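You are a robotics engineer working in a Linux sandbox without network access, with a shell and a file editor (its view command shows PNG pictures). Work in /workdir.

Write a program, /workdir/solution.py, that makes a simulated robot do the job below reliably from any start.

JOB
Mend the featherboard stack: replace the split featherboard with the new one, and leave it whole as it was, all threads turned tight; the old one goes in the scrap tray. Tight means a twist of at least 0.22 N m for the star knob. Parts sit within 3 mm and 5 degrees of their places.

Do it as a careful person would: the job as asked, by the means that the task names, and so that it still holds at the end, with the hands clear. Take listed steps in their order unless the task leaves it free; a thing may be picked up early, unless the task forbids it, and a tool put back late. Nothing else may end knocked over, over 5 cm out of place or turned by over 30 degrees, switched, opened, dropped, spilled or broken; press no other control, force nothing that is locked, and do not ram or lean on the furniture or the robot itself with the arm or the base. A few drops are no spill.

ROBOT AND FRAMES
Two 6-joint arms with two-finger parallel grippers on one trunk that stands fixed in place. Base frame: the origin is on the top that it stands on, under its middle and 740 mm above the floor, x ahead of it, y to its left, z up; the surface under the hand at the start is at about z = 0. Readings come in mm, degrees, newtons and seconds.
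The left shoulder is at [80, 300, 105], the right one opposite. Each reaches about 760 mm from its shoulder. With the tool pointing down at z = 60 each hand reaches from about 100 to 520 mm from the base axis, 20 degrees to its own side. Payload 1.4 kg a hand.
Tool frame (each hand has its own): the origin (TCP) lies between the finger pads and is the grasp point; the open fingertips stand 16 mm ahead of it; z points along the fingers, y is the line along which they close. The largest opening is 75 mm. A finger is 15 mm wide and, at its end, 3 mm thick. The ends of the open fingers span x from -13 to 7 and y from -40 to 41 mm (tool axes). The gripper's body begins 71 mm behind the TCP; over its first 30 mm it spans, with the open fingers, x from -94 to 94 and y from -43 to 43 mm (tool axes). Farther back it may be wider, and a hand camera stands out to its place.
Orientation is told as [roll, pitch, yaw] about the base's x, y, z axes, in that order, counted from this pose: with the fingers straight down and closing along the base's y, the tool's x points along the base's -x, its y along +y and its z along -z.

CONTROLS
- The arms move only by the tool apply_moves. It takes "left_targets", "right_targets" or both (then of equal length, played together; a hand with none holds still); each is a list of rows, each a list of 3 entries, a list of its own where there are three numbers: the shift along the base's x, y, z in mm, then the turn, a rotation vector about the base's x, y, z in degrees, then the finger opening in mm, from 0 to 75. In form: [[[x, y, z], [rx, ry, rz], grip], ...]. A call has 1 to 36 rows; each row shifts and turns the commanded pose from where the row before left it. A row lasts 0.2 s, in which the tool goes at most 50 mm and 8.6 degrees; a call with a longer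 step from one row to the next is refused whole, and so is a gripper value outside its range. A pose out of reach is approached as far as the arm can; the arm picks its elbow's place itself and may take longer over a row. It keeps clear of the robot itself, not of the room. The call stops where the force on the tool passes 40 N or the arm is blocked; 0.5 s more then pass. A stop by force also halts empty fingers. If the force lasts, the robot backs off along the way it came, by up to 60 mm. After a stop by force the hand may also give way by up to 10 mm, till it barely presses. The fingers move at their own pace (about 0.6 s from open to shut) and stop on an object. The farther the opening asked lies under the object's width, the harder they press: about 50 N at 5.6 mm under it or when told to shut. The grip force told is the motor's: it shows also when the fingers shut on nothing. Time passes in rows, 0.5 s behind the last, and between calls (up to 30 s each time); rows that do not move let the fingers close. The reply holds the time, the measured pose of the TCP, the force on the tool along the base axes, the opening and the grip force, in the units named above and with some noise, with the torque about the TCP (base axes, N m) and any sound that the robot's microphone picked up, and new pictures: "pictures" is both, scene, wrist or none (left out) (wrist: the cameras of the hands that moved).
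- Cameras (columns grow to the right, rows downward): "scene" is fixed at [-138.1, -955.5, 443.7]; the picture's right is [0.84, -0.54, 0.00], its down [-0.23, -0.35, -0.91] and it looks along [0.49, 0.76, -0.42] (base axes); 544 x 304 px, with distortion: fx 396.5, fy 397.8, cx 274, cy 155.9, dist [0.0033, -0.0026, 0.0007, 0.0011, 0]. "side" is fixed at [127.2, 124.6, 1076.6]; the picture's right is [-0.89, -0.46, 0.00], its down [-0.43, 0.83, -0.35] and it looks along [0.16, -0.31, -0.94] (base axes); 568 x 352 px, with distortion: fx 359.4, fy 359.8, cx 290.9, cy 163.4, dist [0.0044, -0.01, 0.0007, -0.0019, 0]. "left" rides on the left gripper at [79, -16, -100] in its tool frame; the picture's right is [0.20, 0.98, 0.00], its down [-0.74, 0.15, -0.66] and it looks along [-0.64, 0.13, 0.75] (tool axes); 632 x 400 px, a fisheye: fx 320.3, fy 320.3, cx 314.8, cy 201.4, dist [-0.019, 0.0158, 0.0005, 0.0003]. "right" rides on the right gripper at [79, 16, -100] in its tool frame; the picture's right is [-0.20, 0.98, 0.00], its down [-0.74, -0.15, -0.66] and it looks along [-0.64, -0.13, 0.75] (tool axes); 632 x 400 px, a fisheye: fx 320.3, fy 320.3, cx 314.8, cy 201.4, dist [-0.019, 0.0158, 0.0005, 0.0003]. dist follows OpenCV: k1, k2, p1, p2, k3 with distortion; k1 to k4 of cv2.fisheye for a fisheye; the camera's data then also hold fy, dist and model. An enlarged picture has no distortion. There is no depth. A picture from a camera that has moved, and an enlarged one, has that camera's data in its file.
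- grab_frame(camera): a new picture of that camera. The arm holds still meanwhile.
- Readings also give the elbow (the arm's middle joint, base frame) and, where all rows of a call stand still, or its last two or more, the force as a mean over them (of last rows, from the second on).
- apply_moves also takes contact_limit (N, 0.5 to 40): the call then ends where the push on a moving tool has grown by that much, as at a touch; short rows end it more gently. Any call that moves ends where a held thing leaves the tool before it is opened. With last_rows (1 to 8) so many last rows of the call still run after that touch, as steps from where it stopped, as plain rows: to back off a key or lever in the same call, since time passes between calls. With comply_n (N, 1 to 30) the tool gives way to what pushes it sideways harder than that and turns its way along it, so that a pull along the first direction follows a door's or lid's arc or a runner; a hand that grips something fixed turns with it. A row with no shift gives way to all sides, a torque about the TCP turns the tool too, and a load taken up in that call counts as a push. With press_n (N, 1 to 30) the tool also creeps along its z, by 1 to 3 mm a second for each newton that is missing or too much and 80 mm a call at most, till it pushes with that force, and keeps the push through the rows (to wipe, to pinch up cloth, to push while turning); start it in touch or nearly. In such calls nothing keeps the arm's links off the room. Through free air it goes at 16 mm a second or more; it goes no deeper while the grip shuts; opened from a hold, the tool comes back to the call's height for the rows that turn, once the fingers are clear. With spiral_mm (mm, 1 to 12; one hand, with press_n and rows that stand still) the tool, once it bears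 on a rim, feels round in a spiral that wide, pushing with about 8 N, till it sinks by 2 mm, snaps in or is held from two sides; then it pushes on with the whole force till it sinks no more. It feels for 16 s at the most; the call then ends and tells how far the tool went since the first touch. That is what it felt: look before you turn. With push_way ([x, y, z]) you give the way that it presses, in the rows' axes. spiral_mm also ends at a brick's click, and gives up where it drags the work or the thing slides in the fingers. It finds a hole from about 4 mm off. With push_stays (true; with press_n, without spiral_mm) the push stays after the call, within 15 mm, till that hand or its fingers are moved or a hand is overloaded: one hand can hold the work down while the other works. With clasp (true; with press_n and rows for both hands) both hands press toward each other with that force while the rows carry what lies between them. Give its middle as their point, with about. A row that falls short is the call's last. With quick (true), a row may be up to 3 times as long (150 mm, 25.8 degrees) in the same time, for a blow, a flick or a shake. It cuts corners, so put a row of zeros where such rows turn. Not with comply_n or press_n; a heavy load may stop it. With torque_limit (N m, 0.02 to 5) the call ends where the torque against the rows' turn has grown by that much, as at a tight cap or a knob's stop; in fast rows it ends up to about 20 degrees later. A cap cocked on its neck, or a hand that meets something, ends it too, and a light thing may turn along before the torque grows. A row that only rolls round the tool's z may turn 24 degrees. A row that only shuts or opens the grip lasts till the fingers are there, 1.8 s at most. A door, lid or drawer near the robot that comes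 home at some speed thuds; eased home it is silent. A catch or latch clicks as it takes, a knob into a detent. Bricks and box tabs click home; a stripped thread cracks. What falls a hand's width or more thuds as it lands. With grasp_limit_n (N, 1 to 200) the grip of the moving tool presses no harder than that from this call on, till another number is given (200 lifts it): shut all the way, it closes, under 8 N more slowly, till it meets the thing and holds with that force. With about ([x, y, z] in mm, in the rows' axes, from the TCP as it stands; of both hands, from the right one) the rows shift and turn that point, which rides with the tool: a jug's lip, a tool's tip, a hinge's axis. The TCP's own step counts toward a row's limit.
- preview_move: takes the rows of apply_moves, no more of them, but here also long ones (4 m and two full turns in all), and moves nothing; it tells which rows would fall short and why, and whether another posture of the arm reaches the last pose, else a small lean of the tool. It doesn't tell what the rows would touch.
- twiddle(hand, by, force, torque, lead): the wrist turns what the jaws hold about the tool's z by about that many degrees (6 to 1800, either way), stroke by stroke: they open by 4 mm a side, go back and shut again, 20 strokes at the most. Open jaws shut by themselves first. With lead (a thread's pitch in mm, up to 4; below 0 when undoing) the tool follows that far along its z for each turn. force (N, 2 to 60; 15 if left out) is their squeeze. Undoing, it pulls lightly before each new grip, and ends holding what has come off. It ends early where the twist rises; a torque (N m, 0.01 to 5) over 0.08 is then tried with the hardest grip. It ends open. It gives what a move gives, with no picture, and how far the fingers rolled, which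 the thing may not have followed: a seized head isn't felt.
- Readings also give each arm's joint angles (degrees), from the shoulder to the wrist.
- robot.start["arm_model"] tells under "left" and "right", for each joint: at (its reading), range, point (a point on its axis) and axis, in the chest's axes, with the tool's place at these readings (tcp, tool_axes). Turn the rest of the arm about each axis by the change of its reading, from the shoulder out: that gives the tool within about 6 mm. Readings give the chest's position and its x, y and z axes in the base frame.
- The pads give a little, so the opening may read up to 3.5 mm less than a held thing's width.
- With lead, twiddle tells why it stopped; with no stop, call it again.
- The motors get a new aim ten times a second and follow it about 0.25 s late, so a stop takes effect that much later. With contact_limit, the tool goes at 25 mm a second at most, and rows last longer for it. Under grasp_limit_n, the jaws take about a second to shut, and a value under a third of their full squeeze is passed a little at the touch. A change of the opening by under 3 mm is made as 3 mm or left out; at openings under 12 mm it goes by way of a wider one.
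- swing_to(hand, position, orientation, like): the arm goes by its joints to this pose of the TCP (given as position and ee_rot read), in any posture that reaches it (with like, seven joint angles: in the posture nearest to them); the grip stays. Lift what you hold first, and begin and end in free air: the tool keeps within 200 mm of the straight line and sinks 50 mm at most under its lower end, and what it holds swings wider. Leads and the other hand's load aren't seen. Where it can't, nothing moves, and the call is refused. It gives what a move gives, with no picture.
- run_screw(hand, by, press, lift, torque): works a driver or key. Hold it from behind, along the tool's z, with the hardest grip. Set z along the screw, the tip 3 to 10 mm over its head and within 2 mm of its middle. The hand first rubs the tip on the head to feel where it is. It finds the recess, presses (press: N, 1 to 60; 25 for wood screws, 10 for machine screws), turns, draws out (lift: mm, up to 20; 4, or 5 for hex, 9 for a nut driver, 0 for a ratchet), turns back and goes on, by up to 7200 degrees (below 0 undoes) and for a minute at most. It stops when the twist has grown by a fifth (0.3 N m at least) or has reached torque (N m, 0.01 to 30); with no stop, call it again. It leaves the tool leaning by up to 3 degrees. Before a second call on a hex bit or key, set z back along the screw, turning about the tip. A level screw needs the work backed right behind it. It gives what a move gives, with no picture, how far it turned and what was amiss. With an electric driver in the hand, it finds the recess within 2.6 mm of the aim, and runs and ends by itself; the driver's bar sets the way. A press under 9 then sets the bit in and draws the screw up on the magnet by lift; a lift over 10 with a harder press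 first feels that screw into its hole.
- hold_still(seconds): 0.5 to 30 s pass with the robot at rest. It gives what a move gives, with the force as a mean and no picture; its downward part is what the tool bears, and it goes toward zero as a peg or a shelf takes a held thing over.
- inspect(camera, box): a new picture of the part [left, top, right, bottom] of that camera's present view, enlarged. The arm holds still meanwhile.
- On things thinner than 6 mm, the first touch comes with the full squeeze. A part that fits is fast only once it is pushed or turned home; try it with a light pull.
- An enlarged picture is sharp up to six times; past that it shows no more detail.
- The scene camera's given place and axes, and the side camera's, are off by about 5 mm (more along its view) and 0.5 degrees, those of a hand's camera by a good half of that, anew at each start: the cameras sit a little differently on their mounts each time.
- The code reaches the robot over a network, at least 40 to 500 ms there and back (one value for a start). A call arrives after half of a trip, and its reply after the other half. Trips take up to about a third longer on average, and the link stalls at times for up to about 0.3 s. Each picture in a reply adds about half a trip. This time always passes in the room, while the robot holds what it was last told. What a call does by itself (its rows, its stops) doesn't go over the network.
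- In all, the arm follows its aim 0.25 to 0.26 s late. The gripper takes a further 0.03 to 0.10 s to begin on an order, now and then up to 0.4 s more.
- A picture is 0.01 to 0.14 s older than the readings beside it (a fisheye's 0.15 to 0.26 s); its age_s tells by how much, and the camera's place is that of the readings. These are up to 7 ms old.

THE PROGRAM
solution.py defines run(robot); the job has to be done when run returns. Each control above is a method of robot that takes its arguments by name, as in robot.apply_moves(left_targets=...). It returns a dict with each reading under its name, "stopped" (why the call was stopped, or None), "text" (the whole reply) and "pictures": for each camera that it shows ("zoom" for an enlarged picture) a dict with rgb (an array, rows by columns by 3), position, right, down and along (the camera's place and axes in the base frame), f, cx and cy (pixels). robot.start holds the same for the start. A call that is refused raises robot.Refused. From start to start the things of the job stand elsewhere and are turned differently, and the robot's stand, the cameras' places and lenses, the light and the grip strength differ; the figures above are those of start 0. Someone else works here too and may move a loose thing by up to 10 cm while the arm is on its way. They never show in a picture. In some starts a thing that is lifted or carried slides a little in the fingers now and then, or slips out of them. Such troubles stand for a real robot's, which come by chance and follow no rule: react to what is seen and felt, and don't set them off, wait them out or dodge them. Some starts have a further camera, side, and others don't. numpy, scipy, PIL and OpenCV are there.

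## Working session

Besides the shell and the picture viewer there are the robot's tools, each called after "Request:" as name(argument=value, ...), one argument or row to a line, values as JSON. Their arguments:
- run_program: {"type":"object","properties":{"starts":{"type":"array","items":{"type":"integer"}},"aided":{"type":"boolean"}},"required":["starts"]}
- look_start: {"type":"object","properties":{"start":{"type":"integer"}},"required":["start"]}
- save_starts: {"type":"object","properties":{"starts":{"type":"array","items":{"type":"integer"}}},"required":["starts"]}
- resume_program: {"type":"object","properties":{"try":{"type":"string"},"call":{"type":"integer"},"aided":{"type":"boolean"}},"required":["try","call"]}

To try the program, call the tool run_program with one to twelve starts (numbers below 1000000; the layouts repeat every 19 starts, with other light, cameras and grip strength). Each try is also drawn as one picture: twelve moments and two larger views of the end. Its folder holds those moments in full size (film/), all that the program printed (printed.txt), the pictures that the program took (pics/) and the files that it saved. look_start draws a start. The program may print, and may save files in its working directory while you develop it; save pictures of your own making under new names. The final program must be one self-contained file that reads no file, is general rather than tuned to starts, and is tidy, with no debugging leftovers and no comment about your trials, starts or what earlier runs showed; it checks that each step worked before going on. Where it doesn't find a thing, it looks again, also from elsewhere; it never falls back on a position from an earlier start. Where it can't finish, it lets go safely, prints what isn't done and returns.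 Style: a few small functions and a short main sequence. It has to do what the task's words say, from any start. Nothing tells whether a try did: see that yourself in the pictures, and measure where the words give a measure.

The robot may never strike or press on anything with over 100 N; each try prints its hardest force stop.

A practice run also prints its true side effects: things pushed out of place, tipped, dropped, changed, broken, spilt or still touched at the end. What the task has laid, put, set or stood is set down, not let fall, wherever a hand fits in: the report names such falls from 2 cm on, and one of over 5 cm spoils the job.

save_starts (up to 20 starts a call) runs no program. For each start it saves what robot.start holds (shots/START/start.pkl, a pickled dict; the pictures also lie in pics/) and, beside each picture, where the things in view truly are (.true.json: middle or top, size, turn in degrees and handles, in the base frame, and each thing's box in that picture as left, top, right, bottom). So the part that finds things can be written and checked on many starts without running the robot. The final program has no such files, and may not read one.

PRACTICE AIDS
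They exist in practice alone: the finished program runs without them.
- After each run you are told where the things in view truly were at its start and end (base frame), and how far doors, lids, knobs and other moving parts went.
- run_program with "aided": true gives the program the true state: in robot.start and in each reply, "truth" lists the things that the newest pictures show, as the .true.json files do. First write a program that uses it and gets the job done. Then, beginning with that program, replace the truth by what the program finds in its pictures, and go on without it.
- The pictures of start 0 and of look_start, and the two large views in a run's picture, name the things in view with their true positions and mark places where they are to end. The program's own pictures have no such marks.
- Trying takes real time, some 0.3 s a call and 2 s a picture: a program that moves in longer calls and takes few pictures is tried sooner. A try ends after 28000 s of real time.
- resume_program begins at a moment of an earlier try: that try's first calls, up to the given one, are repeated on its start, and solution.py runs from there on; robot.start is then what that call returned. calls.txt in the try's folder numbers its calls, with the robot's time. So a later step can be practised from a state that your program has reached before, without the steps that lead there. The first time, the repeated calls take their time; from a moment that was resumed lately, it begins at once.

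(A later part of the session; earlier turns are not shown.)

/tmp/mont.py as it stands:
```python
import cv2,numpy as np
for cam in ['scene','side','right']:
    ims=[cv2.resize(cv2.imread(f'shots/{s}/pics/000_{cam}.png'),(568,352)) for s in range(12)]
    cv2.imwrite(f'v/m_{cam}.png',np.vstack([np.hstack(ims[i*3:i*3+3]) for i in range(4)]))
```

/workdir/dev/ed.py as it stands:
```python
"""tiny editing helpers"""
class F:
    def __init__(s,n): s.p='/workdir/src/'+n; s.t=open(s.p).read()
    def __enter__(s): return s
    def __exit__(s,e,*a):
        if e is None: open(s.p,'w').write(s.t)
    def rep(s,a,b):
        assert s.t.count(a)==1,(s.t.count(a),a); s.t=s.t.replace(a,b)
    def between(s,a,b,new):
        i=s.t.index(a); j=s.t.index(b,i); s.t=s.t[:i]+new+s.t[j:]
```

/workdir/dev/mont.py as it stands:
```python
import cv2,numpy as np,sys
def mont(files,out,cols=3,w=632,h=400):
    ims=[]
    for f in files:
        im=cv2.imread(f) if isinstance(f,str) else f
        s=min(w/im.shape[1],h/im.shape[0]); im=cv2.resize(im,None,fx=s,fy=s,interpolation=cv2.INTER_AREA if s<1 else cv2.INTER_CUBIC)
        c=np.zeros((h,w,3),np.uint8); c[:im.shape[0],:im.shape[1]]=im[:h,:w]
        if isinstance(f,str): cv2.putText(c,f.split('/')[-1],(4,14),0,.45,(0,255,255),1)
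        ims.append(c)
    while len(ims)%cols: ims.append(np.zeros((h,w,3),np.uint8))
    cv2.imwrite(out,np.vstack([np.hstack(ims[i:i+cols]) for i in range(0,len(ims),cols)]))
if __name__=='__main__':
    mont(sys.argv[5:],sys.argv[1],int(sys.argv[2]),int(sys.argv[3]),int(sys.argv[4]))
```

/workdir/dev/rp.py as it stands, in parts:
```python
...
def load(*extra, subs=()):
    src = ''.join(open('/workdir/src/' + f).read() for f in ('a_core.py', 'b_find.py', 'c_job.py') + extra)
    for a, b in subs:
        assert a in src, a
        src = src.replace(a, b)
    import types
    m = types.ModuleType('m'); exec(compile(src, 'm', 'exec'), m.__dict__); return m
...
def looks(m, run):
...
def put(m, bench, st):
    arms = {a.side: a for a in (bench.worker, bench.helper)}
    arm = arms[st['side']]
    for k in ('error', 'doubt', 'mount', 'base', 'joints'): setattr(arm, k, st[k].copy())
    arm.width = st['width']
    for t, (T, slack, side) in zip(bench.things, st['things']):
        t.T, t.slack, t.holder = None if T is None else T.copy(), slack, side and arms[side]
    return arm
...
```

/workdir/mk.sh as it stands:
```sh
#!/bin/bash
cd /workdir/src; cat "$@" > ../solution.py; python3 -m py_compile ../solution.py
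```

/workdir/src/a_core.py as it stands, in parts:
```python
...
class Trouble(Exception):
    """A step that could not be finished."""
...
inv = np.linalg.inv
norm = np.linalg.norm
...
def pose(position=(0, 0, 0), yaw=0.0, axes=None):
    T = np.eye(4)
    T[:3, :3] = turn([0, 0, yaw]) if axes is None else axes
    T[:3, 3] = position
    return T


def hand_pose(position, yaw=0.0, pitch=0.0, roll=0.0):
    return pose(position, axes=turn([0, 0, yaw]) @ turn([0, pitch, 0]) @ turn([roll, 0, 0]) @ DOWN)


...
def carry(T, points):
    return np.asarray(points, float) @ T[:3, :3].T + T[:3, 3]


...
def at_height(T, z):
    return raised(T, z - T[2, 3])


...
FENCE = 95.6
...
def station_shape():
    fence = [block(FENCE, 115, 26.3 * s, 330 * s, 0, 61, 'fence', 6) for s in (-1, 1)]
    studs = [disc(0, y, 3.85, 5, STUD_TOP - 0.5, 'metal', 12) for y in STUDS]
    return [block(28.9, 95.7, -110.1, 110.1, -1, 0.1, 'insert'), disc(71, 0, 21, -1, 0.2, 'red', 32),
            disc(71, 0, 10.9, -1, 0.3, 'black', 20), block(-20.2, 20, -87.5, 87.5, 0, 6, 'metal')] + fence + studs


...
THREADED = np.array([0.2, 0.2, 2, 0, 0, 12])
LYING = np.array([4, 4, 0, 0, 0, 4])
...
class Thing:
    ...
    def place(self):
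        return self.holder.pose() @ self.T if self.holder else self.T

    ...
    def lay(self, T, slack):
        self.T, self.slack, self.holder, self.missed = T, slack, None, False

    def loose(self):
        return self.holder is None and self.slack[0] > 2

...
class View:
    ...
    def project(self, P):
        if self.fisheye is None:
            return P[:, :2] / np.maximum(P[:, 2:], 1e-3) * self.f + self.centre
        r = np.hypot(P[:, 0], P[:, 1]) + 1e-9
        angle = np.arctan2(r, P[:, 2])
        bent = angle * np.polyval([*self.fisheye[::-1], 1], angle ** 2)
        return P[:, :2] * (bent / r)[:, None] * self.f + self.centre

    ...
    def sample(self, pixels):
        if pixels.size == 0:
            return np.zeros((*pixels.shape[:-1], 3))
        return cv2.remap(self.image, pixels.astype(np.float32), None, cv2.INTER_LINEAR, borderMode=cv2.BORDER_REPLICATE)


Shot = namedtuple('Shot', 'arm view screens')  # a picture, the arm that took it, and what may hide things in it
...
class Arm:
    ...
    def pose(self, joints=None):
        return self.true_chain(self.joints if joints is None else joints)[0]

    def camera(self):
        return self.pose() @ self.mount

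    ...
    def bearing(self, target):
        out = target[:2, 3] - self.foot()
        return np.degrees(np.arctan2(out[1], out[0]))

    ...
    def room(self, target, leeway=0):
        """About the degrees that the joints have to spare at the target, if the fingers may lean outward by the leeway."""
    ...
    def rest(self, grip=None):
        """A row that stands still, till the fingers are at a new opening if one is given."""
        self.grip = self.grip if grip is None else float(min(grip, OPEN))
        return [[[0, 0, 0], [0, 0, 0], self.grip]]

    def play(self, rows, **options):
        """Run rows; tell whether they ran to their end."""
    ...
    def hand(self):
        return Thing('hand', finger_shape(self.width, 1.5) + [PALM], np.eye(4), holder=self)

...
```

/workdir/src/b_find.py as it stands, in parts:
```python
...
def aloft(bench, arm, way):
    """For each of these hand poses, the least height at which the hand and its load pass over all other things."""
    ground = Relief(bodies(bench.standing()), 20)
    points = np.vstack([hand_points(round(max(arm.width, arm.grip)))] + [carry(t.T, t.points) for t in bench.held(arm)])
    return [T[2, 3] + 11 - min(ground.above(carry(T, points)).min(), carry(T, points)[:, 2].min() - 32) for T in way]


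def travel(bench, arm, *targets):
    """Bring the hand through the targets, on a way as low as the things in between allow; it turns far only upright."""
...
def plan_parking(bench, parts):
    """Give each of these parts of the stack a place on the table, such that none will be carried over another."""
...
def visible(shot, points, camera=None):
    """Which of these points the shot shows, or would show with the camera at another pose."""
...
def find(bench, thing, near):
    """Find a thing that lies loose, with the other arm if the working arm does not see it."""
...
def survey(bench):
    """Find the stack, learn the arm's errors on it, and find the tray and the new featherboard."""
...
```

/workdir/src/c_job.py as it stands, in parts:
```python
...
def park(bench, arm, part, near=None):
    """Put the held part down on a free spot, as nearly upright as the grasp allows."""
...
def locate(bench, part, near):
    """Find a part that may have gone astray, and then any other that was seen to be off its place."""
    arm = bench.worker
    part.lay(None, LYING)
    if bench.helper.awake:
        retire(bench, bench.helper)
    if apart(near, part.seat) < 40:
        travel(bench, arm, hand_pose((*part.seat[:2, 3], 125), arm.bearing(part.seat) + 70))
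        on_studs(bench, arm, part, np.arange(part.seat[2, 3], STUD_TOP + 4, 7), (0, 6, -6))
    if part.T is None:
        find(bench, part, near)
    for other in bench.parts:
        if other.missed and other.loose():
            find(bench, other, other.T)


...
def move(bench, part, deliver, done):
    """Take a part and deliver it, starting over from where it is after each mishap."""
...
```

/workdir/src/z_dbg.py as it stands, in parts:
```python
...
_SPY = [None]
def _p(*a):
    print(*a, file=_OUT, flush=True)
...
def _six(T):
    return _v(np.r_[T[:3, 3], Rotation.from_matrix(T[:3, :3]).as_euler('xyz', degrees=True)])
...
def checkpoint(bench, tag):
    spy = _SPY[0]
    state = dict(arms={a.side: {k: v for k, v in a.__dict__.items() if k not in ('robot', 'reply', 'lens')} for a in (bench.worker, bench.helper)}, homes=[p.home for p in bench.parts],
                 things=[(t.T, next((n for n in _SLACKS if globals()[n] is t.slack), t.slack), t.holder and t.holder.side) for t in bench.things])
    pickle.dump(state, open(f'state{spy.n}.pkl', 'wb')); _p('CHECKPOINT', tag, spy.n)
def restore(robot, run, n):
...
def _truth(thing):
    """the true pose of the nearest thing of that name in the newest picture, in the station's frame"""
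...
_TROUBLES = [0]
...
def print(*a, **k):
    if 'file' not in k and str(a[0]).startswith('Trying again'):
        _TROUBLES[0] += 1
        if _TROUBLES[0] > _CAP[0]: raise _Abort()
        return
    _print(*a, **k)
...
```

View /workdir/v/a.png

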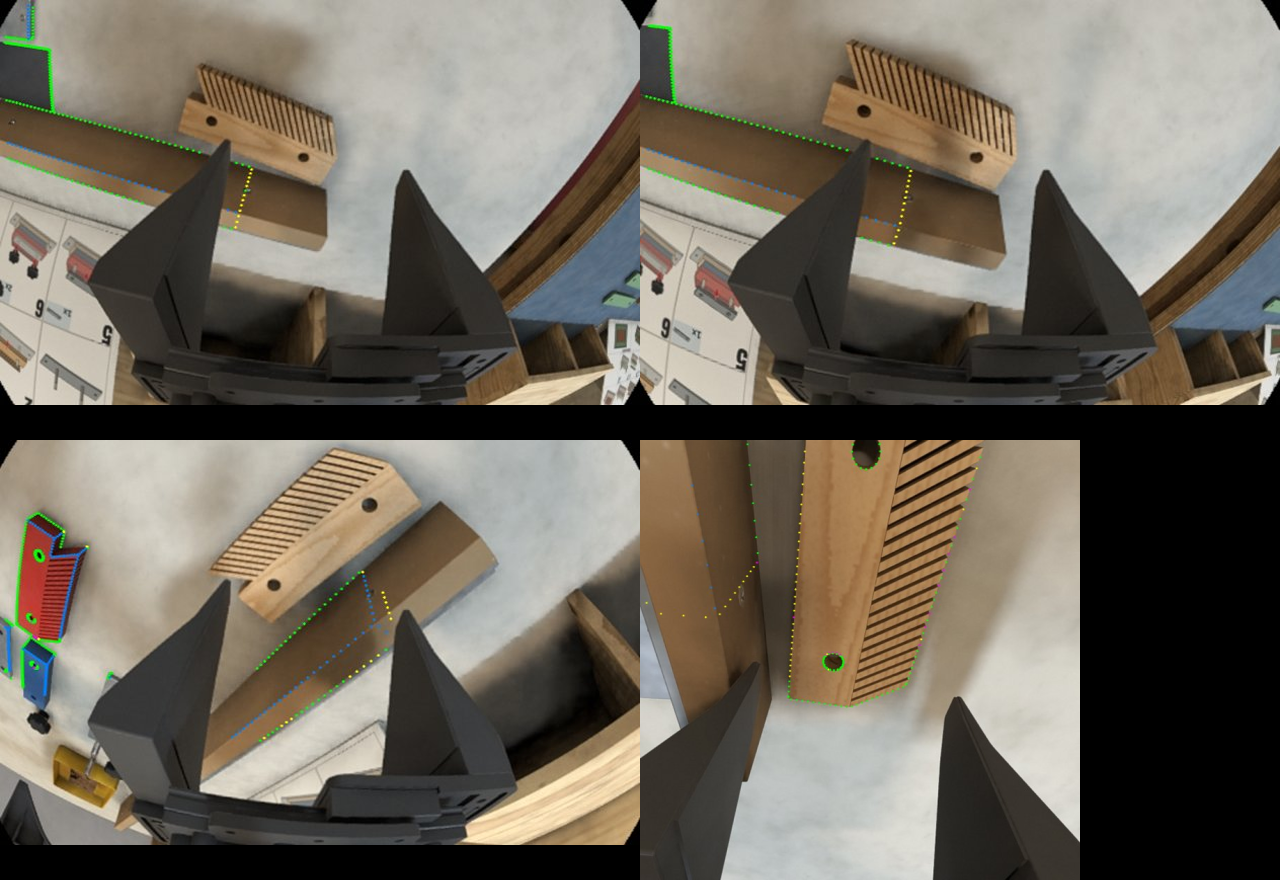

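```bash
cd /workdir && cat dev/rp.py; cat dev/f4.py | head -50
```

```text
"""offline replay helpers"""
import pickle, sys, numpy as np, cv2, copy
def load(*extra, subs=()):
    src = ''.join(open('/workdir/src/' + f).read() for f in ('a_core.py', 'b_find.py', 'c_job.py') + extra)
    for a, b in subs:
        assert a in src, a
        src = src.replace(a, b)
    import types
    m = types.ModuleType('m'); exec(compile(src, 'm', 'exec'), m.__dict__); return m
class Fake:
    def __init__(s, start): s.start = start
def looks(m, run):
    log = pickle.load(open(f'/workdir/runs/{run}/log.pkl', 'rb'))
    start = pickle.load(open(f'/workdir/runs/{run}/start.pkl', 'rb'))
    pics = {}
    for e in log:
        if len(e) == 3 and e[0] != 'start':
            for p in e[2].get('pictures', {}).values(): pics[p['call']] = p
    bench = m.Bench(Fake(start))
    for e in log:
        if e[0] == 'fit':
            yield bench, e[1], m.View(pics[e[1]['pic']])
def put(m, bench, st):
    arms = {a.side: a for a in (bench.worker, bench.helper)}
    arm = arms[st['side']]
    for k in ('error', 'doubt', 'mount', 'base', 'joints'): setattr(arm, k, st[k].copy())
    arm.width = st['width']
    for t, (T, slack, side) in zip(bench.things, st['things']):
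        t.T, t.slack, t.holder = None if T is None else T.copy(), slack, side and arms[side]
    return arm
def draw(m, arm, view, things, screens):
    e = m.Edges(view, arm.camera(), things, screens)
    im = np.ascontiguousarray(view.image[..., ::-1]).astype(np.uint8)
    if len(e.P):
        r, v = e.offsets(3)
        for i, u in enumerate(e.pixel):
            c = (255, 128, 0) if e.crease[i] else (0, 255, 0) if v[i] > .35 and abs(r[i]) < 1.6 else (255, 0, 255) if v[i] > .35 else (0, 255, 255)
            cv2.circle(im, tuple(np.int32(u * 16)), 11, c, -1, cv2.LINE_AA, 4)
    return im
"""two-view finder on the logged finds: f4.py run[:look] ... (look = last look of the find)"""
import sys,time,re; sys.path.insert(0,'/workdir/dev')
from rp import *
from mont import mont
m=load()
np.set_printoptions(suppress=True,precision=0)
IDX={'scrap tray':1,'split featherboard':2,'new featherboard':3,'spacer':4,'red featherboard':5,'clamp bar':6,'star knob':7}
def finds(run):
    out=[];cur=None
    for l in open(f'/workdir/runs/{run}/dbg.txt'):
        g=re.match(r'> find (.*?) (\(| c)',l)
        if g: cur=[g.group(1).strip(),[]]
        g=re.match(r'  look (\d+)',l)
        if g and cur: cur[1].append(int(g.group(1)))
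        if l.startswith('< find') and cur:
            out.append((cur[0],cur[1][-2:],l.split('mid')[1].strip())); cur=None
    return out
ims=[]; seen=set()
want={}
for a in sys.argv[1:]:
    r,*n=a.split(':'); want.setdefault(r,[]).extend(map(int,n))
for run in want:
    F=finds(run); need={n for f in F for n in f[1]}
    L={e['n']:(b,e,v) for b,e,v in looks(m,run) if e['n'] in need}
    for name,ns,res in F:
        true=res.split('TRUE')[1].rsplit('c',1)[0]
        if want[run] and ns[-1] not in want[run]: continue
        if not want[run] and (name=='scrap tray' or (run,true) in seen or not (re.search(r'tilt [1-9]',res))): continue
        seen.add((run,true)); shots=[]
        for n in ns:
            bench,e,view=L[n]; arm=put(m,bench,e['post']); k=IDX[name]
            if k==7 and bench.things[7].T is not None: k=8
            th=bench.things[k]; th.T=None; th.holder=None
            shots.append(m.Shot(m.copy(arm),view,[t.frozen() for t in bench.standing()+bench.held(arm)+[arm.hand()]]))
        t=time.time(); tries=m.guesses(bench,shots,th); t1=time.time()
        ok=m.identify(bench,shots,th,tries); first=th.match
        if ok: m.identify(bench,shots,th,[(th.T@m.nudge(np.r_[0,0,0,h],th.middle),m.ASKEW) for h in 180*np.eye(4,3)])
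        t2=time.time()
        if ok: th.T=m.twin_near(th,th.T,np.eye(4))
        print(run[-2:],ns[-1],name[:6],len(tries),f'{first:.2f}>{th.match:.2f}/{th.edges}',f'{th.centre()} tilt {m.tilt_of(th.T):.0f}' if ok else 'NO','P'*(th.slack is m.ABOUT_LEVEL),
              ' '.join(f'{th.texture(s):.2f}' for s in shots) if ok and 'feath' in name else '','| old',re.sub(r'\.\d','',res.split('TRUE')[0]),'| true',true,f'{t1-t:.0f}+{t2-t1:.0f}s',flush=True)
        if want[run]:
            for s in shots: ims.append(draw(m,s.arm,s.view,[th],s.screens) if ok else np.ascontiguousarray(s.view.image[...,::-1]).astype(np.uint8))
if ims: mont(ims,'v/a.png',2 if len(ims)<=4 else 4,*( (632,400) if len(ims)<=4 else (395,250)))
```

```bash
cd /workdir && cat > dev/fence.py <<'E'
import sys; sys.path.insert(0,'/workdir/dev')
from rp import *
m=load()
rows=[]
for run in sys.argv[1:]:
    res={1:[],-1:[]}
    for b,e,v in looks(m,run):
        if v.fisheye is None: continue
        arm=put(m,b,e['post'])
        for s in (1,-1):
            ys=np.arange(250,460,1.0)*s
            P=np.c_[np.full(len(ys),105),ys,np.full(len(ys),61.)]
            shot=m.Shot(arm,v,[arm.hand()])
            vis=m.visible(shot,P)
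            c=v.sample(v.project(m.carry(m.inv(arm.camera()),P))[None])[0]
            t=np.log(c+15); d=np.linalg.norm(t[4:]-t[:-4],axis=1)*(vis[4:]&vis[:-4])
            dist=np.linalg.norm(arm.camera()[:3,3]-(105,s*380,61))
            if vis[100:170].all() and dist<330: res[s].append(f'{abs(ys[2+d.argmax()]):.0f}({dist:.0f})')
    print(run,res)
E
python3 dev/fence.py 033_start20{0,1,2,3,4,5,6,7} | cut -c1-420
```

```text
033_start200 {1: [], -1: ['400(245)', '403(304)']}
033_start201 {1: ['402(325)'], -1: ['401(302)', '403(329)']}
033_start202 {1: [], -1: []}
033_start203 {1: [], -1: ['401(289)', '402(314)']}
033_start204 {1: [], -1: ['400(260)', '401(280)']}
033_start205 {1: ['403(279)', '403(201)', '402(259)', '403(260)', '402(214)', '401(258)', '402(259)', '401(214)', '402(259)'], -1: ['401(258)', '402(300)', '403(327)', '396(211)', '396(189)', '396(214)', '396(188)']}
033_start206 {1: [], -1: ['402(321)']}
033_start207 {1: [], -1: ['400(259)', '402(309)']}
```

```bash
cd /workdir && sed -i 's/26.3 \* s, 330 \* s/26.3 * s, 400 * s/' src/a_core.py && grep -l restore src/x*.py; cat src/x9.py | head -40; grep CHECKPOINT runs/033_start205/dbg.txt; grep -n "^[>!<]\|STOPPED" runs/033_start20[12]/dbg.txt | grep -B2 -A8 "!" | cut -c1-200 | head -50
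```

```text
src/x6.py
src/x7.py
src/x8.py
src/x9.py
def where(arm, part):
    P = part.place(); return np.r_[P[:3, 3], gap(P, np.eye(4))[3:]].round(1)

def run(robot):
    bench = restore(robot, '011_start0', 153); arm = bench.right
    knob = bench.knobs[0]
    start = hand_angles(arm.pose())[0]
    z = arm.pose()[2, 3]
    def at(angle, rise, spin=8):
        return arm.rows([hand_pose((0, -40, z + rise), start + angle)], 25, spin) + arm.rest()
    for k in range(22):
        arm.play(at(0, -4))
        ok = arm.play(at(-180, -4), torque_limit=0.2)
        show(arm, f'turned {k}')
        if not ok:
            pass
            break
        z -= PITCH / 2
        if k in (0, 1, 2):
            arm.play(at(-180, 8)); show(arm, 'pulled')
        arm.play(at(-180, 0) + arm.rest(56)); show(arm, 'opened')
        arm.play(at(0, 0, 16), quick=True); arm.learn_aim()
        arm.play(at(0, 0) + arm.rest(0)); show(arm, 'shut')
    checkpoint(bench, 'stop')
    angle = wrap(hand_angles(arm.pose())[0] - start + 90) - 90
    for k in range(12):
        angle -= 4
        arm.play(at(angle, 0) + arm.rest()); show(arm, 'tighten')
        if arm.twist > 0.6: break
    knob.lay(pose((0, -40, 60), yaw_of(knob.place())), SEATED * (1, 1, 5, 1, 1, 10))
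    arm.play(arm.rows([arm.pose()]) + arm.rest() + arm.rest(56)); show(arm, 'opened')
    arm.go(raised(arm.pose(), 35)); bench.look(arm); print(knob.T[:3, 3])
    checkpoint(bench, 'knob tight')
CHECKPOINT survey 23
CHECKPOINT star knob 98
CHECKPOINT star knob 173
CHECKPOINT clamp bar 191
CHECKPOINT red featherboard 209
CHECKPOINT spacer 230
CHECKPOINT apart 253
runs/033_start201/dbg.txt:112:> on_studs spacer (0.0 0.0 20.0 0.0 0.0 0.0) c298 t528.4
runs/033_start201/dbg.txt:116:> pick red featherboard (-129.7 152.6 0.0 0.0 0.0 30.0) c299 t528.4
runs/033_start201/dbg.txt:118:! pick: the red featherboard is not where it should be
runs/033_start201/dbg.txt:119:> recover red featherboard (-129.7 152.6 0.0 0.0 0.0 30.0) c301 t532.2
runs/033_start201/dbg.txt:120:> locate red featherboard  c304 t536.3
runs/033_start201/dbg.txt:121:> find red featherboard  c304 t536.3
runs/033_start201/dbg.txt:129:< find (-123.7 213.3 0.0 0.0 0.0 29.7) mid (-115.9 217.9 7.0) tilt 0 TRUE (-115 218 7 yaw 30 tilt 0) c310
runs/033_start201/dbg.txt:130:< locate (-123.7 213.3 0.0 0.0 0.0 29.7) mid (-115.9 217.9 7.0) tilt 0 TRUE (-115 218 7 yaw 30 tilt 0) c310
runs/033_start201/dbg.txt:131:> pick red featherboard (-123.7 213.3 0.0 0.0 0.0 29.7) c310 t546.4
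runs/033_start201/dbg.txt:136:> stack red featherboard (-124.8 210.8 38.7 -0.3 0.3 29.7) c320 t562.0
runs/033_start201/dbg.txt:137:> slip_over red featherboard (-124.8 210.8 38.7 -0.3 0.3 29.7) c320 t562.0
--
runs/033_start202/dbg.txt:84:< set_down (-12.9 -291.8 4.0 0.0 0.0 -0.4) mid (-3.9 -291.7 11.0) tilt 0 TRUE (-4 -292 11 yaw 0 tilt 0) c253
runs/033_start202/dbg.txt:86:> pick new featherboard (-88.8 303.9 0.0 0.0 0.0 -88.1) c253 t524.6
runs/033_start202/dbg.txt:88:! pick: the new featherboard is not where it should be
runs/033_start202/dbg.txt:89:> recover new featherboard (-88.8 303.9 0.0 0.0 0.0 -88.1) c255 t532.3
runs/033_start202/dbg.txt:90:> locate new featherboard  c258 t537.4
runs/033_start202/dbg.txt:91:> find new featherboard  c258 t537.4
runs/033_start202/dbg.txt:99:< find (-93.2 372.6 0.0 0.0 0.0 -84.1) mid (-92.1 363.6 7.0) tilt 0 TRUE (-93 364 7 yaw -84 tilt 0) c264
runs/033_start202/dbg.txt:100:> find split featherboard (-12.9 -291.8 4.0 0.0 0.0 -0.4) c264 t549.2
runs/033_start202/dbg.txt:108:< find (-13.3 -292.1 5.6 -0.2 1.8 -0.5) mid (-4.1 -292.0 12.3) tilt 2 TRUE (-4 -292 11 yaw 0 tilt 0) c270
runs/033_start202/dbg.txt:109:< locate (-93.2 372.6 0.0 0.0 0.0 -84.1) mid (-92.1 363.6 7.0) tilt 0 TRUE (-93 364 7 yaw -84 tilt 0) c270
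runs/033_start202/dbg.txt:110:> pick new featherboard (-93.2 372.6 0.0 0.0 0.0 -84.1) c270 t569.5
```

```bash
cd /workdir && python3 - <<'E'
import sys; sys.path.insert(0,'dev')
from ed import F
with F('c_job.py') as f:
    f.rep("""        if other.missed and other.loose():
            find(bench, other, other.T)""","""        if other.missed and other.loose() and other is not bench.split:
            find(bench, other, other.T)""")
E
cat > src/x15.py <<'E'


def run(robot):
    bench = restore(robot, '033_start205', 253)
    move(bench, bench.new, stack, seated)
E
./mk.sh a_core.py b_find.py c_job.py x15.py z_dbg.py; head -30 dev/drops.py; for r in runs/0{1,2,3}*; do n=$(grep -c "held thing\|left the tool\|slipped" $r/dbg.txt 2>/dev/null); f=$(grep -c FORCED $r/dbg.txt 2>/dev/null); c=$(grep -c "^> pick" $r/dbg.txt 2>/dev/null); echo -n "$(basename $r):$n/$f/$c "; done
```

```text
"""table of drops: where the part was let go and how it came to lie"""
import sys,re,glob
for d in sorted(sum((glob.glob(f'/workdir/runs/{p}*') for p in sys.argv[1:]),[])):
    try: L=open(d+'/dbg.txt').read().split('\n')
    except FileNotFoundError: continue
    for i,l in enumerate(L):
        if 'FORCED DROP' in l or ('STOPPED' in l and ('left' in l.split('STOPPED')[1] or 'slip' in l)):
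            rec=next((x for x in L[i:i+8] if x.startswith('> recover')),None)
            if not rec: continue
            name=re.match(r'> recover (.*?) \(',rec); 
            if not name: continue
            pos=[float(v) for v in re.search(r'\((.*?)\)',rec).group(1).split()[:3]]
            tr=next((x for x in L[i:i+60] if 'TRUE (' in x),'')
            tr=tr.split('TRUE')[-1]; tr=re.sub(r' c\d+','',tr)
            print(d[-11:].replace('_start',':'),'F' if 'FORCED' in l else 'R',name.group(1)[:9].ljust(9),[round(p) for p in pos],tr[:75])
010_start0:// 011_start0:// 012_start0:// 013_start0:// 014_start0:// 015_start100:// 015_start101:// 015_start102:// 015_start103:// 015_start104:// 015_start105:// 015_start106:// 015_start95:// 015_start96:// 015_start97:// 015_start98:// 015_start99:// 016_start107:// 016_start108:// 016_start109:// 016_start110:// 016_start111:// 016_start112:// 016_start113:// 016_start6:// 017_start1:0/0/6 017_start15:0/0/9 018_start1:0/0/0 018_start15:0/0/0 018_start3:0/0/0 018_start6:0/0/0 019_start1:0/0/0 019_start15:0/0/0 019_start3:0/0/0 019_start6:0/0/0 020_start1:0/0/0 021_start19:0/0/10 021_start20:0/0/10 021_start21:7/0/14 021_start22:7/0/12 021_start23:0/0/10 021_start24:6/0/12 021_start25:6/0/15 021_start26:5/0/12 022_start19:// 023_start19:// 024_start1:0/0/10 024_start15:0/0/11 024_start24:4/0/14 024_start25:0/0/10 025_start27:0/0/0 025_start28:0/0/10 025_start29:0/0/10 025_start30:0/0/10 025_start31:0/0/0 025_start32:2/0/14 025_start33:0/0/10 025_start35:0/0/0 026_start27:0/1/0 026_start31:4/11/23 026_start35:1/6/8 026_start36:0/4/15 026_start37:2/10/20 026_start38:1/7/30 026_start39:4/7/44 026_start40:1/10/22 027_start36:0/0/0 028_start39:0/0/0 029_start10:0/0/2 029_start5:0/0/2 030_start10:0/0/5 030_start5:0/0/5 031_start10:3/0/2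 031_start5:0/0/2 032_start10:0/0/5 032_start5:0/0/6 033_start200:0/0/10 033_start201:0/0/11 033_start202:0/0/11 033_start203:0/0/10 033_start204:0/0/10 033_start205:0/0/10 033_start206:0/0/10 033_start207:0/0/10 
```

Request:
resume_program(
  try="033_start205",
  call=253,
  aided=true,
)

```text
start 205: the program ran to its end; ended at 670 s after 109 calls; force stops 0; side effects: none; picture: runs/034_start205/film.png
truly, at the start (base frame, mm): new featherboard middle [372.0, 81.0, 7.0], turned 85.0 degrees; spacer block middle [350.0, -200.0, 29.0], turned -90.0 degrees; red featherboard middle [359.0, -200.0, 45.0], turned -90.0 degrees; clamp bar middle [350.0, -200.0, 56.0], turned -90.0 degrees; star knob middle [350.0, -160.0, 73.0], turned -90.0 degrees; star knob middle [350.0, -240.0, 73.0], turned -90.0 degrees; split featherboard middle [359.0, -200.0, 13.0], turned -90.0 degrees; scrap tray top [345.0, -490.0, 4.0], turned -90.0 degrees; scrap tray middle [345.0, -490.0, 16.0], turned -90.0 degrees; leaflet middle [688.0, -183.0, 133.0], turned -87.0 degrees
truly, at the end (base frame, mm): new featherboard middle [359.0, -200.0, 13.0], turned -91.0 degrees; spacer block middle [241.0, -199.0, 9.0], turned -90.0 degrees; red featherboard middle [240.0, -49.0, 7.0], turned -90.0 degrees; clamp bar middle [181.0, -198.0, 4.0], turned -90.0 degrees; star knob middle [251.0, -310.0, 13.0], turned 59.0 degrees; star knob middle [390.0, -331.0, 13.0], turned 90.0 degrees; split featherboard middle [345.0, -492.0, 11.0], turned 90.0 degrees; scrap tray top [345.0, -490.0, 4.0], turned -90.0 degrees; scrap tray middle [345.0, -490.0, 16.0], turned -90.0 degrees; leaflet middle [688.0, -183.0, 133.0], turned -87.0 degrees
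```

```bash
cd /workdir && grep "^[>!<]\|STOPPED\|ABORT" runs/034_start205/dbg.txt | cut -c1-170
```

```text
> hand_over new featherboard (29.4 280.0 0.0 0.0 0.0 175.2) c0 t0
> call_helper c0 t0
> regrasp new featherboard (30.3 280.6 0.0 0.0 0.0 174.6) c10 t462.2
> pick new featherboard (30.3 280.6 0.0 0.0 0.0 174.6) c10 t462.2
! pick: the new featherboard is not where it should be
! regrasp: the new featherboard is not where it should be
! hand_over: the new featherboard is not where it should be
> recover new featherboard (30.3 280.6 0.0 0.0 0.0 174.6) c12 t469.5
> locate new featherboard  c16 t474.6
> find new featherboard  c17 t478.8
< find (57.6 327.1 0.0 0.0 0.0 174.0) mid (48.7 327.9 7.0) tilt 0 TRUE (48 326 7 yaw 174 tilt 0) c23
< locate (57.6 327.1 0.0 0.0 0.0 174.0) mid (48.7 327.9 7.0) tilt 0 TRUE (48 326 7 yaw 174 tilt 0) c23
> hand_over new featherboard (57.6 327.1 0.0 0.0 0.0 174.0) c23 t491.8
> call_helper c23 t491.8
> regrasp new featherboard (58.1 326.7 0.0 0.0 0.0 174.1) c30 t512.3
< regrasp (58.1 326.7 0.0 0.0 0.0 174.1) mid (49.1 327.5 7.0) tilt 0 TRUE (48 326 7 yaw 174 tilt 0) c30
> drag new featherboard (58.1 326.7 0.0 0.0 0.0 174.1) c30 t512.3
> locate new featherboard (57.1 328.1 0.0 0.0 0.0 174.1) c34 t526.0
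> find new featherboard  c35 t529.6
< find (18.3 311.7 0.0 0.0 0.0 173.4) mid (9.4 312.6 7.0) tilt 0 TRUE (9 311 7 yaw 173 tilt 0) c41
< locate (18.3 311.7 0.0 0.0 0.0 173.4) mid (9.4 312.6 7.0) tilt 0 TRUE (9 311 7 yaw 173 tilt 0) c41
> find new featherboard (18.3 311.7 0.0 0.0 0.0 173.4) c42 t548.8
< find (18.3 311.3 0.0 0.0 0.0 173.3) mid (9.3 312.2 7.0) tilt 0 TRUE (9 311 7 yaw 173 tilt 0) c48
> hand_over new featherboard (18.3 311.3 0.0 0.0 0.0 173.3) c48 t560.6
> call_helper c48 t560.6
> regrasp new featherboard (18.0 312.0 0.0 0.0 0.0 173.2) c55 t582.0
> pick new featherboard (18.0 312.0 0.0 0.0 0.0 173.2) c55 t582.0
> park new featherboard (19.1 312.1 39.2 -0.3 -0.4 173.7) c70 t605.4
> set_down new featherboard (-138.6 269.9 24.3 0.0 -0.2 120.3) c71 t608.4
< set_down (-140.4 270.3 0.0 0.0 0.0 120.2) mid (-145.0 278.0 7.0) tilt 0 TRUE (-144 278 7 yaw 120 tilt 0) c77
< regrasp (-140.4 270.3 0.0 0.0 0.0 120.2) mid (-145.0 278.0 7.0) tilt 0 TRUE (-144 278 7 yaw 120 tilt 0) c77
> find new featherboard (-140.4 270.3 0.0 0.0 0.0 120.2) c78 t620.1
< find (-139.4 271.2 0.0 0.0 0.0 120.3) mid (-144.0 278.9 7.0) tilt 0 TRUE (-144 278 7 yaw 120 tilt 0) c84
> pick new featherboard (-139.4 271.2 0.0 0.0 0.0 120.3) c84 t632.4
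> stack new featherboard (-139.8 269.3 38.0 0.4 0.4 120.5) c98 t651.3
> slip_over new featherboard (-139.8 269.3 38.0 0.4 0.4 120.5) c98 t651.3
< slip_over (0.7 -0.0 67.4 -0.0 0.1 -0.0) mid (9.7 0.1 74.4) tilt 0 TRUE (9 -1 75 yaw 0 tilt 1) c104
> on_studs new featherboard (0.0 0.0 6.0 0.0 0.0 0.0) c108 t669.6
```

```bash
cd /workdir && cat > src/x16.py <<'E'


# ======== tossing (practice only)
_TOSS = dict(N={'star knob': 4, 'clamp bar': 3, 'red featherboard': 3, 'spacer': 3}, SEED=0, LEAN=40, X=(-150, 70), Y=(-150, 150))
def _toss(bench, arm, part):
    rng = _TOSS['rng']
    for _ in range(200):
        spot = np.r_[rng.uniform(*_TOSS['X']), rng.uniform(*_TOSS['Y']), 60]
        H = hand_pose(spot, arm.bearing(pose(spot)) + rng.uniform(-90, 90), *rng.uniform(-_TOSS['LEAN'], _TOSS['LEAN'], 2))
        H = at_height(H, aloft(bench, arm, [H])[0] + rng.uniform(0, 15))
        if arm.room(H) > 4 and (H @ part.T)[0, 3] + part.size / 2 < FENCE + 10 and (carry(inv(arm.base), spot))[0] > 200: break
    travel(bench, arm, H)
    _TOSS['near'] = part.place()
    arm.play(arm.rest(arm.width + 12) + arm.rest() + arm.rest())
    _p('TOSSED', part.name, _six(part.place()), f'c{_SPY[0].n}')
    part.lay(None, LYING)
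    raise Trouble('tossed')
def mend(bench):
    _TOSS['rng'] = np.random.default_rng([_TOSS['SEED'], int(abs(bench.worker.robot.start['right_position'][0] * 1000))])
    upper = [bench.spacer, bench.red, bench.bar]
    survey(bench)
    plan_parking(bench, upper + bench.knobs[::-1])
    for knob in bench.knobs:
        knob.slack = THREADED
    for part in bench.knobs + upper[::-1]:
        left = [_TOSS['N'].get(part.name, 0)]
        def deliver(bench, arm, part):
            _TROUBLES[0] = -1
            checkpoint_ = _p('TAKEN', part.name, f'c{_SPY[0].n}', 'TRUE', _truth(part))
            if left[0] > 0:
                left[0] -= 1
                _toss(bench, arm, part)
            park(bench, arm, part)
            left[0] = -1
        move(bench, part, deliver, lambda b, p: left[0] < 0)
        checkpoint(bench, part.name)
def clear_hands(bench): pass
E
sed -i 's/for _ in range(12):\n        try/XX/' src/c_job.py
cat >> src/x16.py <<'E'
E
./mk.sh a_core.py b_find.py c_job.py z_dbg.py x16.py; sed -i '0,/    for _ in range(12):/s//    for _ in range(40):/' solution.py; grep -n "range(40)" solution.py
```

```text
1646:    for _ in range(40):
```

Request:
run_program(
  starts=[5,10,14,18],
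  aided=true,
)

```text
start 5: the program ran to its end; ended at 3456 s after 1541 calls; force stops 0; side effects: none; picture: runs/035_start5/film.png
truly, at the start (base frame, mm): new featherboard middle [254.0, -32.0, 7.0], turned -57.0 degrees; spacer block middle [350.0, -250.0, 29.0], turned -90.0 degrees; red featherboard middle [359.0, -250.0, 45.0], turned -90.0 degrees; clamp bar middle [350.0, -250.0, 56.0], turned -90.0 degrees; star knob middle [350.0, -210.0, 73.0], turned -90.0 degrees; star knob middle [350.0, -290.0, 73.0], turned -90.0 degrees; split featherboard middle [359.0, -250.0, 13.0], turned -90.0 degrees; scrap tray top [345.0, -540.0, 4.0], turned -90.0 degrees; scrap tray middle [345.0, -540.0, 16.0], turned -90.0 degrees; leaflet middle [685.0, -232.0, 133.0], turned -86.0 degrees
truly, at the end (base frame, mm): new featherboard middle [254.0, -32.0, 7.0], turned -57.0 degrees; spacer block middle [221.0, -279.0, 9.0], turned 60.0 degrees; red featherboard middle [358.0, -34.0, 7.0], turned -60.0 degrees; clamp bar middle [191.0, -139.0, 4.0], turned 120.0 degrees; star knob middle [257.0, -401.0, 13.0], turned -133.0 degrees; star knob middle [319.0, -433.0, 15.0], turned -80.0 degrees; split featherboard middle [359.0, -249.0, 13.0], turned -90.0 degrees; scrap tray top [342.0, -557.0, 4.0], turned -92.0 degrees; scrap tray middle [342.0, -557.0, 16.0], turned -92.0 degrees
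The stack is mended and the split featherboard is in the scrap tray.

start 10: the program ran to its end; ended at 1311 s after 555 calls; force stops 0; side effects: none; picture: runs/035_start10/film.png
truly, at the start (base frame, mm): new featherboard middle [211.0, -80.0, 7.0], turned -166.0 degrees; spacer block middle [350.0, -200.0, 29.0], turned -90.0 degrees; red featherboard middle [359.0, -200.0, 45.0], turned -90.0 degrees; clamp bar middle [350.0, -200.0, 56.0], turned -90.0 degrees; star knob middle [350.0, -160.0, 73.0], turned -90.0 degrees; star knob middle [350.0, -240.0, 73.0], turned -90.0 degrees; split featherboard middle [359.0, -200.0, 13.0], turned -90.0 degrees; scrap tray top [345.0, -490.0, 4.0], turned -90.0 degrees; scrap tray middle [345.0, -490.0, 16.0], turned -90.0 degrees; leaflet middle [663.0, -190.0, 133.0], turned -81.0 degrees
truly, at the end (base frame, mm): new featherboard middle [211.0, -80.0, 7.0], turned -166.0 degrees; spacer block middle [350.0, -200.0, 29.0], turned -90.0 degrees; red featherboard middle [359.0, -200.0, 45.0], turned -90.0 degrees; clamp bar middle [350.0, -200.0, 56.0], turned -90.0 degrees; star knob middle [350.0, -160.0, 73.0], turned -90.0 degrees; star knob middle [408.0, -203.0, 13.0], turned 132.0 degrees; split featherboard middle [359.0, -200.0, 13.0], turned -90.0 degrees; scrap tray top [345.0, -490.0, 4.0], turned -90.0 degrees; leaflet middle [663.0, -190.0, 133.0], turned -81.0 degrees; scrap tray middle [345.0, -490.0, 16.0], turned -90.0 degrees
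ABORTED

start 14: the program ran to its end; ended at 425 s after 207 calls; force stops 0; side effects: none; picture: runs/035_start14/film.png
truly, at the start (base frame, mm): new featherboard middle [261.0, -29.0, 7.0], turned 80.0 degrees; spacer block middle [350.0, -250.0, 29.0], turned -90.0 degrees; red featherboard middle [359.0, -250.0, 45.0], turned -90.0 degrees; clamp bar middle [350.0, -250.0, 56.0], turned -90.0 degrees; star knob middle [350.0, -210.0, 73.0], turned -90.0 degrees; star knob middle [350.0, -290.0, 73.0], turned -90.0 degrees; split featherboard middle [359.0, -250.0, 13.0], turned -90.0 degrees; scrap tray top [345.0, -540.0, 4.0], turned -90.0 degrees; scrap tray middle [345.0, -540.0, 16.0], turned -90.0 degrees; leaflet middle [677.0, -248.0, 133.0], turned -97.0 degrees
truly, at the end (base frame, mm): new featherboard middle [261.0, -29.0, 7.0], turned 80.0 degrees; spacer block middle [350.0, -250.0, 29.0], turned -90.0 degrees; red featherboard middle [359.0, -250.0, 45.0], turned -90.0 degrees; clamp bar middle [350.0, -250.0, 56.0], turned -90.0 degrees; star knob middle [350.0, -210.0, 73.0], turned -90.0 degrees; star knob middle [409.0, -235.0, 19.0], turned -45.0 degrees; split featherboard middle [359.0, -250.0, 13.0], turned -90.0 degrees; scrap tray top [345.0, -540.0, 4.0], turned -90.0 degrees; scrap tray middle [345.0, -540.0, 16.0], turned -90.0 degrees
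ABORTED

start 18: the program ran to its end; ended at 2032 s after 1141 calls; force stops 0; side effects: none; picture: runs/035_start18/film.png
truly, at the start (base frame, mm): new featherboard middle [194.0, -142.0, 7.0], turned 34.0 degrees; spacer block middle [350.0, -250.0, 29.0], turned -90.0 degrees; red featherboard middle [359.0, -250.0, 45.0], turned -90.0 degrees; clamp bar middle [350.0, -250.0, 56.0], turned -90.0 degrees; star knob middle [350.0, -210.0, 73.0], turned -90.0 degrees; star knob middle [350.0, -290.0, 73.0], turned -90.0 degrees; split featherboard middle [359.0, -250.0, 13.0], turned -90.0 degrees; scrap tray top [345.0, -540.0, 4.0], turned -90.0 degrees; leaflet middle [668.0, -273.0, 133.0], turned -89.0 degrees; scrap tray middle [345.0, -540.0, 16.0], turned -90.0 degrees
truly, at the end (base frame, mm): 
The stack is mended and the split featherboard is in the scrap tray.
```

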